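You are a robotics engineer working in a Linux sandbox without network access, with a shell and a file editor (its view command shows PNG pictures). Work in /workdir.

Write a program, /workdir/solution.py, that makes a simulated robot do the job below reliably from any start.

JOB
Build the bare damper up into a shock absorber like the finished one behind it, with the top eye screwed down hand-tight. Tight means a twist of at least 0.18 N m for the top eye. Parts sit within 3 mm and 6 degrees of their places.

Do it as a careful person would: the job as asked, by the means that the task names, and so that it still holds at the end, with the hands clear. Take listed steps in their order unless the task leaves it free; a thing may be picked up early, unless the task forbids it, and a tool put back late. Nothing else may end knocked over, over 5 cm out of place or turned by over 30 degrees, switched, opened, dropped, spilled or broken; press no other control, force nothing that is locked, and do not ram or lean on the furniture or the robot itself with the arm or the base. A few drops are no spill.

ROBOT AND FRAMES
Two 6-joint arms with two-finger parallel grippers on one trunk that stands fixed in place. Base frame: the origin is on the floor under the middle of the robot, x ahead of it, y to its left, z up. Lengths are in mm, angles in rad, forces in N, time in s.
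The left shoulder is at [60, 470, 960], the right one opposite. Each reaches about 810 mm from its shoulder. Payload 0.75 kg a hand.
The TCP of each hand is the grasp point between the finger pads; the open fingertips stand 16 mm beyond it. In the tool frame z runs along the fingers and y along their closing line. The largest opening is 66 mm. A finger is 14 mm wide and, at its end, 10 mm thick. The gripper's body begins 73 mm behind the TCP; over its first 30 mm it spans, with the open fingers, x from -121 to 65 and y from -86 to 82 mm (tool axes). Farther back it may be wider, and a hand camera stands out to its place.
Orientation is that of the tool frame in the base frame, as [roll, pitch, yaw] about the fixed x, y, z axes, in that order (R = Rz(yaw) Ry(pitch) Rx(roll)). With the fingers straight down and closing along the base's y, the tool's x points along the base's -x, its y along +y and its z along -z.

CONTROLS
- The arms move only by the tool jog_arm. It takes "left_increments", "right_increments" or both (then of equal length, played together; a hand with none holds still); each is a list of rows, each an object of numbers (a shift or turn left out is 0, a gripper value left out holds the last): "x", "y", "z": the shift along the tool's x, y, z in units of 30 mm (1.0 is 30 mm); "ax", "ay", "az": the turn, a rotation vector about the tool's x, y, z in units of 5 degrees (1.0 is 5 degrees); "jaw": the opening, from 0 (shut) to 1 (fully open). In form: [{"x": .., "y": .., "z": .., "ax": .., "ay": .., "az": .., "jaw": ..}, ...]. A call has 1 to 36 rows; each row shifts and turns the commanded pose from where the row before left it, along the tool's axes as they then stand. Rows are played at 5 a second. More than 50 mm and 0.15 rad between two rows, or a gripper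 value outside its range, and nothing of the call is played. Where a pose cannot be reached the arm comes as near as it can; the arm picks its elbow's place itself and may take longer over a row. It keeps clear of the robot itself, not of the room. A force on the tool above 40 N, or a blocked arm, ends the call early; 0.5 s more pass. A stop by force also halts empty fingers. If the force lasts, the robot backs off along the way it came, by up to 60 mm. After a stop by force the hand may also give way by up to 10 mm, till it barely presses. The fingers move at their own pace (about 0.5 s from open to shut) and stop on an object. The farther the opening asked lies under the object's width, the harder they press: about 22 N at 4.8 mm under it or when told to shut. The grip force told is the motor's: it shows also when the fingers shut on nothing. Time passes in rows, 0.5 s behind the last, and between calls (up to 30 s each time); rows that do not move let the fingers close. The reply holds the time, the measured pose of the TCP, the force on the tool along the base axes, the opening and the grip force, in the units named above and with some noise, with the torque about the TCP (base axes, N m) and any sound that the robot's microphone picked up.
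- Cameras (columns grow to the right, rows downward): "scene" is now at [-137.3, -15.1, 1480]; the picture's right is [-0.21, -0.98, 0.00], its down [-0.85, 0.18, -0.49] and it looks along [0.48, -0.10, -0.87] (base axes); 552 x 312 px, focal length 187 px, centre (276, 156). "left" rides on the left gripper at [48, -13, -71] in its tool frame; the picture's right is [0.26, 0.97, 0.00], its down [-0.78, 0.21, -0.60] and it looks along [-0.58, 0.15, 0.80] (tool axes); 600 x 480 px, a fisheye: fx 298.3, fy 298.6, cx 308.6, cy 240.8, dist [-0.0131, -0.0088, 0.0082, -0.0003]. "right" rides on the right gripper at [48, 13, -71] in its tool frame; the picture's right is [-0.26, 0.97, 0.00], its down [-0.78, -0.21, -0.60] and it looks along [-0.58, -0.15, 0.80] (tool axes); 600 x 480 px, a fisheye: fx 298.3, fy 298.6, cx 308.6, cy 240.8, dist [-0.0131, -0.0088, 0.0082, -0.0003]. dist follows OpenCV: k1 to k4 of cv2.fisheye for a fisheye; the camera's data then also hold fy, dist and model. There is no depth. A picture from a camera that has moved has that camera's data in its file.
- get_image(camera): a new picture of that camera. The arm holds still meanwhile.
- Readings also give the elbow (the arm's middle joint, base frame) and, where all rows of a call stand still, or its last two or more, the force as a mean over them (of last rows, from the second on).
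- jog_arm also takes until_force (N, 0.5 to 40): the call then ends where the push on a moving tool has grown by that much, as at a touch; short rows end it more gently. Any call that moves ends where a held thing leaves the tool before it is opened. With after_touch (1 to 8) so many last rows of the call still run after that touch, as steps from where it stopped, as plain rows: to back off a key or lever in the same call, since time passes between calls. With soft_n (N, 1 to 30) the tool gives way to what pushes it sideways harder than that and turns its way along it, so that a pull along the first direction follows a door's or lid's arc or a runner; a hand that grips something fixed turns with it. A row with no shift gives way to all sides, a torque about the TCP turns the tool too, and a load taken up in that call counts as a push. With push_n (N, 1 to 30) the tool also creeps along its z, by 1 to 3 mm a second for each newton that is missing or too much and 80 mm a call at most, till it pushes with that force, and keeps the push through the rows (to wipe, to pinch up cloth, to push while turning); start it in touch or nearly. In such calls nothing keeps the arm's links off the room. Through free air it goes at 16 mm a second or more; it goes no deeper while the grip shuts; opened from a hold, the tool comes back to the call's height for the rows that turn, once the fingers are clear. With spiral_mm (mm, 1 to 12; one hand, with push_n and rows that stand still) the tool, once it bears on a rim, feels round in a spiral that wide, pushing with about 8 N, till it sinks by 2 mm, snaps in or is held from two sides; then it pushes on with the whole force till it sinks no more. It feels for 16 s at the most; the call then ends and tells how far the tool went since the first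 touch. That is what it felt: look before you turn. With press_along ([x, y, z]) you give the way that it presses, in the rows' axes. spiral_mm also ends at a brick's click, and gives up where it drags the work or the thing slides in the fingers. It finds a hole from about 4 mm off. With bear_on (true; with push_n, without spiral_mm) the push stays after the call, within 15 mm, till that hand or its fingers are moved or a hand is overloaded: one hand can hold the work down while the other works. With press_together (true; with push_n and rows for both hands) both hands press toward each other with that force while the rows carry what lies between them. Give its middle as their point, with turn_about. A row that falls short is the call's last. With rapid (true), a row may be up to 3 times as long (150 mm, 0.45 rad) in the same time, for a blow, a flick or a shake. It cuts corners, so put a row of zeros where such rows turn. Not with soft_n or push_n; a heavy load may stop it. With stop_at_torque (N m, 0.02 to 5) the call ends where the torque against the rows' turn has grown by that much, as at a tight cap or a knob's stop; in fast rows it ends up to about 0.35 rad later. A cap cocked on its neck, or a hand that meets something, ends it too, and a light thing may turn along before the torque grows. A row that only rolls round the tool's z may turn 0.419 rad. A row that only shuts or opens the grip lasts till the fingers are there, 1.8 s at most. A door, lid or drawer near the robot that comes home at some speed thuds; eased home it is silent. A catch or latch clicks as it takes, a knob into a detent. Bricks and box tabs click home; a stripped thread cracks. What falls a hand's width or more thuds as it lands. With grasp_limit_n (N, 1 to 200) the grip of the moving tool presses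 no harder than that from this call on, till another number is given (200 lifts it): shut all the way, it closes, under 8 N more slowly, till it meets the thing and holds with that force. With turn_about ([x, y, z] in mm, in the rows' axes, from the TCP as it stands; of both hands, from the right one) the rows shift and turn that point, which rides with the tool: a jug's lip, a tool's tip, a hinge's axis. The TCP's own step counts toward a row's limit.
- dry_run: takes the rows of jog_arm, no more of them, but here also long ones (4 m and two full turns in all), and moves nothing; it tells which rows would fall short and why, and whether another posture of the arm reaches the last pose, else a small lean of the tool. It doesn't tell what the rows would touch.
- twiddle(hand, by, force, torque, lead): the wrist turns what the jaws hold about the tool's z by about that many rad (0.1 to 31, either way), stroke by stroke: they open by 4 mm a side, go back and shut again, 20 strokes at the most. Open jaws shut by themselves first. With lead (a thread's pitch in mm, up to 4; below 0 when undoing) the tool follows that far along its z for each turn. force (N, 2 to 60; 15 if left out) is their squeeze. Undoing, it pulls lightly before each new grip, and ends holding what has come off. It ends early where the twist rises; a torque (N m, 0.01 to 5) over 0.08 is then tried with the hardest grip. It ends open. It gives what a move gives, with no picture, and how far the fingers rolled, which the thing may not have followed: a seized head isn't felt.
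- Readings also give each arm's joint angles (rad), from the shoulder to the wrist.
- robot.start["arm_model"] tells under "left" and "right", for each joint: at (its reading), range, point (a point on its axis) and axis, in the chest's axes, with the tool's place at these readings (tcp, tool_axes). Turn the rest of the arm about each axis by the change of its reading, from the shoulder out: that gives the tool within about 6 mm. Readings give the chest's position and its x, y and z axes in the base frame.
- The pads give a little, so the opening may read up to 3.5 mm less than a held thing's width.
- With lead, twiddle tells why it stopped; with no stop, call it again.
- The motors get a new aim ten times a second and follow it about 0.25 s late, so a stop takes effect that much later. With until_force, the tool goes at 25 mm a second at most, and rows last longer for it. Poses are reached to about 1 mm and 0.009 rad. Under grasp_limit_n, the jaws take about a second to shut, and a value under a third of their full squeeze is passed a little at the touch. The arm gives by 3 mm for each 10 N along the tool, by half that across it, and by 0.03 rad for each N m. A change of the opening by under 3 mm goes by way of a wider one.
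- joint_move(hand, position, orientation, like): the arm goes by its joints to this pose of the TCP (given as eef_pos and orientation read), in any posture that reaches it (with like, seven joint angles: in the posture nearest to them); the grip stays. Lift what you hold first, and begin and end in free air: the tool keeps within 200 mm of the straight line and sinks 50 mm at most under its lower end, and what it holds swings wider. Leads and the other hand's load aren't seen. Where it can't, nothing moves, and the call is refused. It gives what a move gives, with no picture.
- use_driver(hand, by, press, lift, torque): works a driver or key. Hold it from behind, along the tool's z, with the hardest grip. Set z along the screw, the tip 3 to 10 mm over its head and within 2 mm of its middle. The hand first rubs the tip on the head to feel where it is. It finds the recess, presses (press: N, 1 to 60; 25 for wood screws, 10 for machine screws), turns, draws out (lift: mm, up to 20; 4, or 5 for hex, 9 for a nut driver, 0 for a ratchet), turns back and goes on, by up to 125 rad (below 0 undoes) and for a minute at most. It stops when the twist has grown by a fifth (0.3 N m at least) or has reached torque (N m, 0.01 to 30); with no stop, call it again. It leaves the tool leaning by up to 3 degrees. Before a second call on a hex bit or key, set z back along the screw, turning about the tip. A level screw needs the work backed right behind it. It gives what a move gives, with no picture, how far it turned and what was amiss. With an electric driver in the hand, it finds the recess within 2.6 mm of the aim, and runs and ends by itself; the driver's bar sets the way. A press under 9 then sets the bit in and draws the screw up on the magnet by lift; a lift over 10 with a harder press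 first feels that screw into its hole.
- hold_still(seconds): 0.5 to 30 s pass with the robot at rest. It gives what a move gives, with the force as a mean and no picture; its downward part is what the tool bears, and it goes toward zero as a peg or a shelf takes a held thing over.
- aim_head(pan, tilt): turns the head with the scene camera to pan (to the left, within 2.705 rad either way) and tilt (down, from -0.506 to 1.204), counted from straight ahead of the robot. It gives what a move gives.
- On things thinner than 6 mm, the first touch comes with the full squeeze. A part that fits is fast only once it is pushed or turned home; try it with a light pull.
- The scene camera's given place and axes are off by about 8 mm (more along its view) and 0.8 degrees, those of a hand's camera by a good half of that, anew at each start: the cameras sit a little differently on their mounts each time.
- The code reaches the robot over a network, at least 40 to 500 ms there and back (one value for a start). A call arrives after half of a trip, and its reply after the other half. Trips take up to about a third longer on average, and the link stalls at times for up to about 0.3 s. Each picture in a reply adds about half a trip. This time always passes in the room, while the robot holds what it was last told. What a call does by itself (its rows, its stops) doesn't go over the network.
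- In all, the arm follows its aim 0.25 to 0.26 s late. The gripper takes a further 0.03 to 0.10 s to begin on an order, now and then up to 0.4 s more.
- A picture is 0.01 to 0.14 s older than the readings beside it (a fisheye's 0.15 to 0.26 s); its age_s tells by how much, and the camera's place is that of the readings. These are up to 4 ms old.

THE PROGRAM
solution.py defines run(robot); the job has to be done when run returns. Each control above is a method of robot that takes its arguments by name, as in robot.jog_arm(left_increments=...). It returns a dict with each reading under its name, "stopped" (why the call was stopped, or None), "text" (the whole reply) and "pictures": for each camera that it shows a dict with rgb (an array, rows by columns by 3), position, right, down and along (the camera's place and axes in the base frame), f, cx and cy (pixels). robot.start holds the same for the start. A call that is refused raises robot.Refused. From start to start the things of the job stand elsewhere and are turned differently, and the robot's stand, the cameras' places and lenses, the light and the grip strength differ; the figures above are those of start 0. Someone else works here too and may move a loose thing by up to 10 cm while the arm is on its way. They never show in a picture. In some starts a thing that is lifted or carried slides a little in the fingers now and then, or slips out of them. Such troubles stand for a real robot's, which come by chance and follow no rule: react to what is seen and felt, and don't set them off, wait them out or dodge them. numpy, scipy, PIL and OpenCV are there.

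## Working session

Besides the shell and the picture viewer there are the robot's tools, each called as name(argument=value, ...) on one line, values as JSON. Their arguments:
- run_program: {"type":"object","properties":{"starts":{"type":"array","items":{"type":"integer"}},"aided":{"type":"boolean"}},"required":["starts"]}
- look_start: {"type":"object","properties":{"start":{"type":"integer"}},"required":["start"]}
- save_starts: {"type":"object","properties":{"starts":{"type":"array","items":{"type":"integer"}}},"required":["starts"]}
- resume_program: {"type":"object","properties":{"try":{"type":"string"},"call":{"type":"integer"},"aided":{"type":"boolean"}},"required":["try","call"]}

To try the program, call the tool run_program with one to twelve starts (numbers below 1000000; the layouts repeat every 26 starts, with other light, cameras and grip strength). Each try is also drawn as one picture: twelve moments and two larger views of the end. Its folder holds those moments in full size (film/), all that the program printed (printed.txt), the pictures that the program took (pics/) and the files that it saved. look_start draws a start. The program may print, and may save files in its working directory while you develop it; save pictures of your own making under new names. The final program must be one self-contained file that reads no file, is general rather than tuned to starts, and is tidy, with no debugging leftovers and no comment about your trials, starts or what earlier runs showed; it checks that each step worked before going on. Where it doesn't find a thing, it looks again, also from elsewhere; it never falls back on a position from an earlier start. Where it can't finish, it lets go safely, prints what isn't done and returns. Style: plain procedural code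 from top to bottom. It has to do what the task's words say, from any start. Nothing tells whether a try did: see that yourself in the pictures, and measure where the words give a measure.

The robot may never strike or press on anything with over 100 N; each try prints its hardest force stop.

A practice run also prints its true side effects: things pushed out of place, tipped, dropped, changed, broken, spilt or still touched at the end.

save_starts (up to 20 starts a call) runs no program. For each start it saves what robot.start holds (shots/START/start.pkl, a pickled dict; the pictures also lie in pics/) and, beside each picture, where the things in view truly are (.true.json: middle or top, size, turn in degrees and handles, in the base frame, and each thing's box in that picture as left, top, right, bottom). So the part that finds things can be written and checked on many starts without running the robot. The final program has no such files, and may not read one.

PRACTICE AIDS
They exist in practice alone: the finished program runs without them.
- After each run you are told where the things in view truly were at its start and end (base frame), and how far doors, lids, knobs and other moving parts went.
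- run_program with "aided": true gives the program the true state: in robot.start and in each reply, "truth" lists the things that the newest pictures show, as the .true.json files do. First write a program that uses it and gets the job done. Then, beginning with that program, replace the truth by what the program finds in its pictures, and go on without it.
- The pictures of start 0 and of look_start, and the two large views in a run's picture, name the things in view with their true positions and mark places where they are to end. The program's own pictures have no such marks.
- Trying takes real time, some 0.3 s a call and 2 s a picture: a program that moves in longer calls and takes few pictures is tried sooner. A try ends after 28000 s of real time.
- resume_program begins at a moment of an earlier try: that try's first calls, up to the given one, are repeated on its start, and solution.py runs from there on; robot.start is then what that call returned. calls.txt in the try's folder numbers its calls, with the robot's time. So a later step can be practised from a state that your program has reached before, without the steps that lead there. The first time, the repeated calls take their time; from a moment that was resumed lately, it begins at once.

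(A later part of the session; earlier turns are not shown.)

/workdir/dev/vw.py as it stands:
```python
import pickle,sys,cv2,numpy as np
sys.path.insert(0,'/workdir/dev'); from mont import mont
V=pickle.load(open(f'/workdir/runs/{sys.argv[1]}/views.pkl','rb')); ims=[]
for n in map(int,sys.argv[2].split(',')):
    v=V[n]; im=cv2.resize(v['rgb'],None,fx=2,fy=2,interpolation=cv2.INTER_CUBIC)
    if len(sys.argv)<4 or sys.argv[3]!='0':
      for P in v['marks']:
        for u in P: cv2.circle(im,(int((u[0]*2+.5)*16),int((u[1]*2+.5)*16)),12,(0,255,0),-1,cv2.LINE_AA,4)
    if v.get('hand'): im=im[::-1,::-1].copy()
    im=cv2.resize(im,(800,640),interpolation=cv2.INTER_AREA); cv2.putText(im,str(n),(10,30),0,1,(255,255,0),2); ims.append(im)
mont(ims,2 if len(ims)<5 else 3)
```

run_program(starts=[1,7], aided=true)

```text
start 1: the program ran to its end; ended at 577 s after 216 calls; force stops 0; side effects: sh eye is still touched; picture: runs/022_start1/film.png
truly, at the start (base frame, mm): spring collar middle [306.0, 112.0, 739.0], turned 62.0 degrees; yellow bump stop middle [525.0, -44.0, 741.0], turned 157.0 degrees; red shock spring middle [531.0, 98.0, 787.0], turned 46.0 degrees; black spring cap middle [402.0, -145.0, 739.0], turned -100.0 degrees; top eye middle [309.0, -126.0, 754.0], turned -118.0 degrees
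truly, at the end (base frame, mm): spring collar middle [380.0, -51.0, 783.0], turned 29.0 degrees; yellow bump stop middle [380.0, -50.0, 856.0], turned 162.0 degrees; red shock spring middle [380.0, -51.0, 839.0], turned 45.0 degrees; black spring cap middle [380.0, -50.0, 900.0], turned 48.0 degrees; top eye middle [380.0, -50.0, 933.0], turned -103.0 degrees; silver gear shaft middle [420.0, -415.0, 777.0], turned 90.0 degrees; small red-sealed bearing middle [335.0, -415.0, 742.0], turned 90.0 degrees
80.0, -50.0, 933.0], -85.0)]
555.6   truth [('eye', [380.0, -50.0, 933.0], -85.0, 0)]
555.6 picture 37 right
557.5 more tool [ -0.09   0.23 222.88] lean [0.46 0.57] q5 -0.66 F [-2.7, -5.4, -0.5] twist 0.72 w 21.70 [([380.0, -50.0, 933.0], -85.0)]
557.5   truth [('eye', [380.0, -50.0, 933.0], -85.0, 0)]
557.5 picture 38 right
559.4 more tool [ -0.08   0.23 222.88] lean [0.45 0.58] q5 -0.59 F [-2.4, -5.1, -0.5] twist 0.87 w 22.30 [([380.0, -50.0, 933.0], -87.0)]
559.4   truth [('eye', [380.0, -50.0, 933.0], -87.0, 0)]
559.4 picture 39 right
561.2 more tool [ -0.13  -0.22 221.83] lean [0.37 0.37] q5 -0.52 F [-2.4, -5.4, -0.2] twist 0.91 w 22.90 [([380.0, -50.0, 933.0], -88.0)]
561.2   truth [('eye', [380.0, -50.0, 933.0], -88.0, 0)]
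561.2 picture 40 right
563.1 more tool [  0.15   0.6  222.44] lean [0.44 0.6 ] q5 -0.45 F [1.6, -0.5, -0.8] twist 0.88 w 23.40 [([380.0, -50.0, 933.0], -90.0)]
563.1   truth [('eye', [380.0, -50.0, 933.0], -90.0, 0)]
563.1 picture 41 right
565.1 more tool [ -0.09  -0.19 222.43] lean [0.37 0.39] q5 -0.38 F [-6.3, -10.6, 0.1] twist 0.97 w 24.50 [([380.0, -50.0, 933.0], -91.0)]
565.1   truth [('eye', [380.0, -50.0, 933.0], -91.0, 0)]
565.1 picture 42 right
567.0 more tool [  0.35   0.53 223.04] lean [0.48 0.6 ] q5 -0.32 F [4.1, 2.9, 1.0] twist 1.05 w 25.30 [([380.0, -50.0, 933.0], -93.0)]
567.0   truth [('eye', [380.0, -50.0, 933.0], -93.0, 0)]
567.0 picture 43 right
568.8 more tool [  0.57   0.87 223.04] lean [0.54 0.71] q5 -0.24 F [-2.5, -5.1, 0.2] twist 1.00 w 26.10 [([380.0, -50.0, 933.0], -94.0)]
568.8   truth [('eye', [380.0, -50.0, 933.0], -94.0, 0)]
568.8 picture 44 right
570.7 more tool [ -0.12   1.77 223.05] lean [0.6  0.82] q5 -0.18 F [4.2, 2.4, 1.7] twist 1.12 w 26.80 [([380.0, -50.0, 933.0], -96.0)]
570.7   truth [('eye', [380.0, -50.0, 933.0], -96.0, 0)]
570.7 picture 45 right
572.6 more tool [ -0.11   1.77 223.05] lean [0.6  0.83] q5 -0.12 F [-2.3, -5.7, 0.2] twist 1.27 w 27.40 [([380.0, -50.0, 933.0], -98.0)]
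572.6   truth [('eye', [380.0, -50.0, 933.0], -98.0, 0)]
572.6 picture 46 right
574.5 more tool [ -0.1    1.77 223.05] lean [0.6  0.84] q5 -0.05 F [-1.1, -5.8, 0.2] twist 1.28 w 28.10 [([380.0, -50.0, 933.0], -100.0)]
574.5   truth [('eye', [380.0, -50.0, 933.0], -101.0, 0)]
574.5 picture 47 right
576.4 more tool [ -0.1    1.76 222.  ] lean [0.54 0.75] q5 0.02 F [-1.6, -5.3, -0.7] twist 1.39 w 28.50 [([380.0, -50.0, 933.0], -103.0)]
576.4   truth [('eye', [380.0, -50.0, 933.0], -103.0, 0)]
576.4 picture 48 right

start 7: the program crashed; ended at 174 s after 42 calls; force stops 0; side effects: none; picture: runs/022_start7/film.png
truly, at the start (base frame, mm): spring collar middle [415.0, -23.0, 739.0], turned -84.0 degrees; yellow bump stop middle [509.0, -17.0, 741.0], turned 31.0 degrees; red shock spring middle [331.0, -225.0, 787.0], turned -141.0 degrees; black spring cap middle [328.0, -334.0, 739.0], turned 22.0 degrees; top eye middle [414.0, 50.0, 754.0], turned -130.0 degrees; silver gear shaft middle [370.0, -465.0, 777.0], turned 90.0 degrees
truly, at the end (base frame, mm): spring collar middle [415.0, -23.0, 739.0], turned -84.0 degrees; yellow bump stop middle [509.0, -17.0, 741.0], turned 31.0 degrees; red shock spring middle [331.0, -225.0, 787.0], turned -141.0 degrees; black spring cap middle [328.0, -334.0, 739.0], turned 22.0 degrees; top eye middle [414.0, 50.0, 754.0], turned -130.0 degrees; silver gear shaft middle [370.0, -465.0, 777.0], turned 90.0 degrees; brown gear shaft middle [370.0, -529.0, 777.0], turned 90.0 degrees; small red-sealed bearing middle [285.0, -465.0, 742.0], turned 90.0 degrees; shaft block middle [325.0, -497.0, 742.0], turned -90.0 degrees; large red-sealed bearing middle [285.0, -529.0, 744.0], turned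 90.0 degrees; medium brown gear middle [495.0, -485.0, 740.0], turned -120.0 degrees; small silver gear middle [495.0, -570.0, 740.0], turned 70.0 degrees
.28  49.88 728.48] 49.16 0.97 0.64
 82.1 checkpoint collar call 24
 82.1   route right 875 63.39
 98.8   truth [('collar', [415.0, -23.0, 739.0], -84.0, 0)]
 98.8 picture 9 right
 98.8 damper right 0.73 [ 0.01 -0.27  0.36  0.1   0.07  0.03]
 98.8   candidate collar [317.65  24.15 729.99] 0.00 0.65 0.07
 98.8   candidate collar [391.72 -40.22 730.18] -1.59 0.36 0.28
 98.8   candidate collar [399.67 -45.99 729.49] -0.91 0.33 0.18
 98.8   route right 875 61.14
104.7   route left 875 66.04
111.1   truth [('collar', [415.0, -23.0, 739.0], -84.0, 0)]
111.1 picture 10 left
111.1 damper left 0.77 [-0.69 -0.33 -0.36  0.17  0.11  0.02]
111.1   route left 875 63.61
118.0   route right 875 80.66
124.3   truth [('collar', [415.0, -23.0, 739.0], -84.0, 0)]
124.3 picture 11 right
124.3 damper right 0.74 [-0.87 -0.1  -0.28 -0.03 -0.14 -0.07]
124.3   candidate collar [ 255. -288.  730.] 0.00 0.70 0.00
124.3   route right 875 76.15
131.6   route left 875 70.23
139.6   truth [('collar', [415.0, -23.0, 739.0], -84.0, 0)]
139.6 picture 12 left
139.6 damper left 0.78 [ 0.56  0.62  0.25 -0.07 -0.23 -0.05]
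139.6   route left 875 64.89
148.4   route right 875 58.24
155.1   truth [('collar', [415.0, -23.0, 739.0], -84.0, 0)]
155.1 picture 13 right
155.1 damper right 0.75 [-0.11 -0.41 -0.17  0.12 -0.17 -0.  ]
155.1   candidate collar [ 337.73 -341.35  733.76] -0.42 0.62 0.40
155.1   candidate collar [ 174.58 -416.08  729.03] 0.13 0.57 0.21
155.1   candidate collar [ 173.86 -380.74  729.51] 1.00 0.54 0.13
155.1   route right 875 54.70
163.4   route left 875 98.74
173.7   truth [('collar', [415.0, -23.0, 739.0], -84.0, 0)]
173.7 picture 14 left
173.7 damper left 0.77 [-0.02 -0.77  0.94 -0.05 -0.21 -0.17]
173.7   candidate collar [ 471.24 -459.76  730.5 ] 1.63 0.50 0.44
173.7   candidate collar [243.87 155.8  729.93] 0.15 0.48 0.06
Traceback (most recent call last):
  File "solution.py", line 1376, in run
    install(name)
    ~~~~~~~^^^^^^
  File "solution.py", line 1275, in install
    hand, tilt = take(name)
                 ~~~~^^^^^^
  File "solution.py", line 1072, in take
    find_again(other)
    ~~~~~~~~~~^^^^^^^
  File "solution.py", line 1014, in find_again
    raise Unfinished(f"the {name} is not to be seen")
<run_path>.Unfinished: the collar is not to be seen
```

```bash
cd /workdir; cut -c1-200 runs/022_start1/printed.txt | grep -v "route\|picture\|candidate\|truth\|damper\|close look\|down foot" | sed -n '4,120p'; echo; grep -n "candidate\|finished" runs/022_start7/printed.txt | head -20; python3 dev/vw.py 022_start7 5,6,9,10,11,13 0
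```

```text
 84.8 finished [ 230.77 -151.66    0.48   -0.01    0.2    -0.3 ] 0.72
 84.8 checkpoint collar call 24
 84.8 === plan collar 1.44 right 22.00 84.00
117.5 gripped collar 49.70 33.00
124.3 in hand collar [ 0.13  0.41 -0.92  0.86  0.19  0.08] [ 7.34 -0.09 16.16] 0.61 49.70
128.6 in hand collar [-0.02 -0.21  0.31 -0.04 -0.22  0.05] [ 7.43 -0.09 15.79] 0.59 49.50
132.8 aimed [-0.18  0.31]
132.8     aim foot [  0.14   0.33 119.72] tip [ 0.21 -0.02] F [ 1.11 -0.67  2.2 ]
140.5     wiggled foot [ -1.05  -0.13 102.46] tip [-0.4   0.22] F [-6.11 -0.64  1.2 ]
140.5 in hand collar [-0.02  0.07 -0.15 -0.39  0.25 -0.  ] [ 7.42 -0.06 15.96] 0.64 49.50
140.5     seen foot [ -0.98  -0.1  102.3 ] tip [-0.81  0.43] F [-6.11 -0.64  1.2 ]
152.9 seat collar [-0.48 -0.15 44.1   0.06 -0.15 -0.86] 0.64
152.9 seat collar [-0.4  -0.01 44.32  0.96 -0.64 -0.68] 0.64
152.9 checkpoint bump stop call 45
152.9 === plan bump stop 1.22 right 22.00 48.00
173.1 gripped bump stop 24.50 32.90
179.2 in hand bump stop [ 0.56  0.42  1.75  2.56 -2.9   0.01] [ 5.21 -0.14 18.81] 0.66 24.50
184.0 aimed [-1.12  1.95]
188.7 aimed [-0.49  0.15]
188.7     aim foot [ -0.17   0.48 195.4 ] tip [ 0.15 -0.11] F [-3.91 -0.77 -0.1 ]
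196.4     wiggled foot [  0.24  -0.08 180.23] tip [-0.15 -0.05] F [-4.86  0.52 -0.1 ]
196.4 in hand bump stop [-0.45 -0.47  0.36 -2.09  2.55  0.07] [ 5.71 -0.12 18.26] 0.64 24.50
196.4     seen foot [ -0.41  -0.06 180.59] tip [-3.4   0.48] F [-4.86  0.52 -0.1 ]
214.5 seat bump stop [ -0.44  -0.18 116.77   0.39  -0.45  -1.08] 0.80
214.5 seat bump stop [ -0.55  -0.32 116.99   0.6   -0.64  -0.89] 0.80
214.5 checkpoint spring call 68
214.5 === plan spring 1.82 left 32.00 -60.00
239.4 gripped spring 48.10 33.60
247.0 in hand spring [-0.05 -0.88  0.82 -0.47  0.13 -1.02] [46.89  0.23 81.95] 0.61 48.10
273.1 seat spring [ 0.08 -1.98 52.41  0.15  0.01 46.19] 0.63
273.1 seat spring [ 0.06 -1.94 52.46  0.18 -0.   47.23] 0.62
273.1 checkpoint cap call 88
273.1 === plan cap 1.29 right 0.00 -96.00
301.4 gripped cap 49.90 33.40
311.1 in hand cap [-0.11 -0.03 -0.05 -0.25 -0.2   0.08] [ 3.27 -0.11 19.62] 0.79 49.90
315.5 aimed [ 0.45 -0.98]
315.5     aim foot [ -0.5   -0.95 192.49] tip [-0.3  0.1] F [-5.74 -0.26 -0.2 ]
323.2     wiggled foot [ -0.46  -0.51 179.9 ] tip [-0.22 -0.06] F [-3.45  0.36 -0.9 ]
323.2 in hand cap [ 0.06  0.32  0.38  1.76 -0.45  0.03] [ 3.59 -0.08 19.25] 0.79 49.90
323.2     seen foot [ -0.78  -0.48 180.28] tip [-2.01  0.24] F [-3.45  0.36 -0.9 ]
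335.9 seat cap [  0.5   -0.61 161.39   0.46  -0.49   0.98] 0.82
335.9 seat cap [  0.51  -0.62 161.4    0.44  -0.52   1.2 ] 0.82
335.9 checkpoint top eye call 109
335.9 === plan top eye 1.80 right 22.00 -22.99
353.4 gripped top eye 30.20 32.30
363.7 in hand top eye [ 0.61  0.32 -0.02  0.74 -0.85 -1.83] [13.56  0.61 37.36] 0.69 30.20
368.4 aimed [-0.17 -1.12]
368.4     aim foot [ -0.99  -0.55 192.51] tip [-0.38 -0.15] F [ 0.79 -0.53  2.3 ]
376.2     wiggled foot [ -0.17  -0.41 185.51] tip [0.32 0.05] F [ 0.53  0.79 10.1 ]
376.2 in hand top eye [-0.37  0.93  0.04  1.62  0.48  0.38] [14.41  0.26 36.96] 0.66 30.10
376.2     seen foot [ -1.11  -0.75 185.55] tip [-1.31 -0.4 ] F [ 0.53  0.79 10.1 ]
384.6 seat top eye [ -0.41  -1.1  185.42  -0.5   -1.47 135.85] 0.75
384.6 seat top eye [ -0.38  -1.04 185.47  -0.57  -1.83 135.83] 0.75
384.6 checkpoint screw call 127
399.8 friction 0.09
405.9 shut tool [ -1.35   0.92 219.19] lean [0.14 0.01] q5 -1.48 F [-0.7, -0.9, 3.1] twist 0.02 w 20.80 [([380.0, -50.0, 938.0], -44.0)]
414.6 turn tool [  1.1   -0.48 219.35] lean [0.27 0.45] q5 1.59 F [2.6, 1.8, 6.3] twist 0.12 w 20.80 [([380.0, -50.0, 937.0], 140.0)]
425.5 shut tool [  0.69  -0.8  220.24] lean [0.16 0.01] q5 -1.56 F [1.5, 0.4, 5.8] twist 0.11 w 20.90 [([380.0, -50.0, 937.0], 140.0)]
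431.2 turn tool [ -0.57   0.58 219.64] lean [0.17 0.51] q5 1.59 F [1.0, 0.2, 5.6] twist 0.14 w 20.90 [([380.0, -50.0, 936.0], -40.0)]
442.2 shut tool [ -0.86   0.46 217.09] lean [0.06 0.07] q5 -1.55 F [-1.2, -0.4, 1.0] twist -0.02 w 20.60 [([380.0, -50.0, 936.0], -40.0)]
448.7 turn tool [  0.82  -0.93 216.5 ] lean [0.15 0.26] q5 1.59 F [1.2, 2.0, 3.7] twist 0.14 w 20.60 [([380.0, -50.0, 936.0], 140.0)]
458.9 shut tool [  0.47  -1.15 220.69] lean [0.16 0.01] q5 -1.55 F [5.2, 6.3, 1.0] twist -0.01 w 20.70 [([380.0, -50.0, 936.0], 140.0)]
465.5 turn tool [ -0.28   0.29 219.88] lean [0.42 0.7 ] q5 1.59 F [9.4, 10.8, 3.0] twist 0.12 w 20.70 [([380.0, -50.0, 935.0], -40.0)]
475.2 shut tool [ -0.6    0.12 217.24] lean [ 0.06 -0.14] q5 -1.55 F [-5.2, -6.2, 0.4] twist 0.00 w 20.70 [([380.0, -50.0, 935.0], -40.0)]
481.4 turn tool [  0.61  -0.27 216.64] lean [0.15 0.26] q5 1.59 F [3.7, 4.9, 5.4] twist 0.11 w 20.70 [([380.0, -50.0, 935.0], 140.0)]
491.7 shut tool [ -0.55   0.09 223.32] lean [0.  0.3] q5 -1.55 F [2.4, 3.5, 0.1] twist -0.00 w 20.60 [([380.0, -50.0, 935.0], 140.0)]
497.5 turn tool [  0.86  -0.86 222.96] lean [0.57 0.94] q5 1.59 F [0.5, -0.2, 1.1] twist 0.14 w 20.60 [([380.0, -50.0, 934.0], -40.0)]
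507.0 shut tool [  0.89  -0.47 219.19] lean [0.15 0.01] q5 -1.55 F [6.9, 7.9, 9.1] twist -0.01 w 20.90 [([380.0, -50.0, 934.0], -40.0)]
513.6 turn tool [  0.3   -0.02 218.75] lean [0.17 0.51] q5 1.59 F [-1.3, -2.6, 4.1] twist 0.13 w 20.90 [([380.0, -50.0, 933.0], 140.0)]
524.4 shut tool [  0.41  -0.25 216.56] lean [ 0.   -0.24] q5 -1.55 F [5.5, 7.0, 6.7] twist -0.04 w 20.30 [([380.0, -50.0, 933.0], 140.0)]
531.4 turn tool [  0.91  -0.55 215.45] lean [0.24 0.2 ] q5 1.59 F [1.6, 2.0, 3.8] twist 0.13 w 20.30 [([380.0, -50.0, 933.0], -40.0)]
541.5 shut tool [ -0.08  -0.29 221.82] lean [0.15 0.21] q5 -1.55 F [9.4, 11.5, 3.6] twist -0.01 w 20.60 [([380.0, -50.0, 933.0], -40.0)]
544.0   jog right {'stop_at_torque': 0.22} stopped in row 5 (right hand): the torque grew by the amount asked; the commanded pose is now the measured one {}
544.0 turn tool [  0.1    0.06 222.88] lean [0.31 0.64] q5 -1.05 F [3.1, 5.1, 2.2] twist -0.35 w 20.60 [([380.0, -50.0, 933.0], -68.0)]
545.5   tighten -1.04 0.34 0.09 20.60
547.0   tighten -1.01 0.40 0.09 20.60
548.5   tighten -0.97 0.40 0.09 20.60
550.0   tighten -0.93 0.49 0.09 20.60
550.0 checkpoint tight call 187
551.9 more tool [ -0.46   0.39 222.28] lean [0.38 0.6 ] q5 -0.86 F [-1.6, -3.8, 0.9] twist 0.53 w 20.60 [([380.0, -50.0, 933.0], -78.0)]
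553.7 more tool [ -0.46   0.4  222.28] lean [0.37 0.61] q5 -0.80 F [-0.8, -3.2, -0.1] twist 0.63 w 20.70 [([380.0, -50.0, 933.0], -82.0)]
555.6 more tool [ -0.11   0.19 222.28] lean [0.46 0.56] q5 -0.73 F [-0.9, -3.7, -0.4] twist 0.69 w 20.80 [([380.0, -50.0, 933.0], -85.0)]
557.5 more tool [ -0.09   0.23 222.88] lean [0.46 0.57] q5 -0.66 F [-2.7, -5.4, -0.5] twist 0.72 w 21.70 [([380.0, -50.0, 933.0], -85.0)]
559.4 more tool [ -0.08   0.23 222.88] lean [0.45 0.58] q5 -0.59 F [-2.4, -5.1, -0.5] twist 0.87 w 22.30 [([380.0, -50.0, 933.0], -87.0)]
561.2 more tool [ -0.13  -0.22 221.83] lean [0.37 0.37] q5 -0.52 F [-2.4, -5.4, -0.2] twist 0.91 w 22.90 [([380.0, -50.0, 933.0], -88.0)]
563.1 more tool [  0.15   0.6  222.44] lean [0.44 0.6 ] q5 -0.45 F [1.6, -0.5, -0.8] twist 0.88 w 23.40 [([380.0, -50.0, 933.0], -90.0)]
565.1 more tool [ -0.09  -0.19 222.43] lean [0.37 0.39] q5 -0.38 F [-6.3, -10.6, 0.1] twist 0.97 w 24.50 [([380.0, -50.0, 933.0], -91.0)]
567.0 more tool [  0.35   0.53 223.04] lean [0.48 0.6 ] q5 -0.32 F [4.1, 2.9, 1.0] twist 1.05 w 25.30 [([380.0, -50.0, 933.0], -93.0)]
568.8 more tool [  0.57   0.87 223.04] lean [0.54 0.71] q5 -0.24 F [-2.5, -5.1, 0.2] twist 1.00 w 26.10 [([380.0, -50.0, 933.0], -94.0)]
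570.7 more tool [ -0.12   1.77 223.05] lean [0.6  0.82] q5 -0.18 F [4.2, 2.4, 1.7] twist 1.12 w 26.80 [([380.0, -50.0, 933.0], -96.0)]
572.6 more tool [ -0.11   1.77 223.05] lean [0.6  0.83] q5 -0.12 F [-2.3, -5.7, 0.2] twist 1.27 w 27.40 [([380.0, -50.0, 933.0], -98.0)]
574.5 more tool [ -0.1    1.77 223.05] lean [0.6  0.84] q5 -0.05 F [-1.1, -5.8, 0.2] twist 1.28 w 28.10 [([380.0, -50.0, 933.0], -100.0)]
576.4 more tool [ -0.1    1.76 222.  ] lean [0.54 0.75] q5 0.02 F [-1.6, -5.3, -0.7] twist 1.39 w 28.50 [([380.0, -50.0, 933.0], -103.0)]

39: 82.1 finished [ 552. -246.  730.] 1.44
40: 82.1 finished [ 230.92 -150.96    0.96   -0.02   -0.11    0.21] 0.68
41: 82.1   candidate spring [ 336.25 -228.2   728.86] -150.29 1.27 0.64
42: 82.1   candidate bump stop [512.8  -15.94 729.53] 0.27 0.89 0.80
43: 82.1   candidate cap [417.25 -22.42 721.22] -0.79 0.83 0.68
44: 82.1   candidate cap [424.47  60.31 731.06] 1.15 0.74 0.29
45: 82.1   candidate cap [ 171.78 -363.65  726.99] -1.48 0.71 0.10
46: 82.1   candidate cap [ 334.58 -336.32  730.94] 1.03 0.71 0.78
47: 82.1   candidate cap [ 175.19 -283.76  729.44] -0.11 0.70 0.08
48: 82.1   candidate collar [431.12  52.16 729.09] -3.48 0.52 0.28
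49: 82.1   candidate collar [544.96 152.85 729.25] 0.01 0.43 0.07
50: 82.1   candidate collar [ 336.63 -338.19  736.45] -0.07 0.42 0.40
51: 82.1   candidate top eye [417.28  49.88 728.48] 49.16 0.97 0.64
57: 98.8   candidate collar [317.65  24.15 729.99] 0.00 0.65 0.07
58: 98.8   candidate collar [391.72 -40.22 730.18] -1.59 0.36 0.28
59: 98.8   candidate collar [399.67 -45.99 729.49] -0.91 0.33 0.18
70:124.3   candidate collar [ 255. -288.  730.] 0.00 0.70 0.00
81:155.1   candidate collar [ 337.73 -341.35  733.76] -0.42 0.62 0.40
82:155.1   candidate collar [ 174.58 -416.08  729.03] 0.13 0.57 0.21
83:155.1   candidate collar [ 173.86 -380.74  729.51] 1.00 0.54 0.13
```

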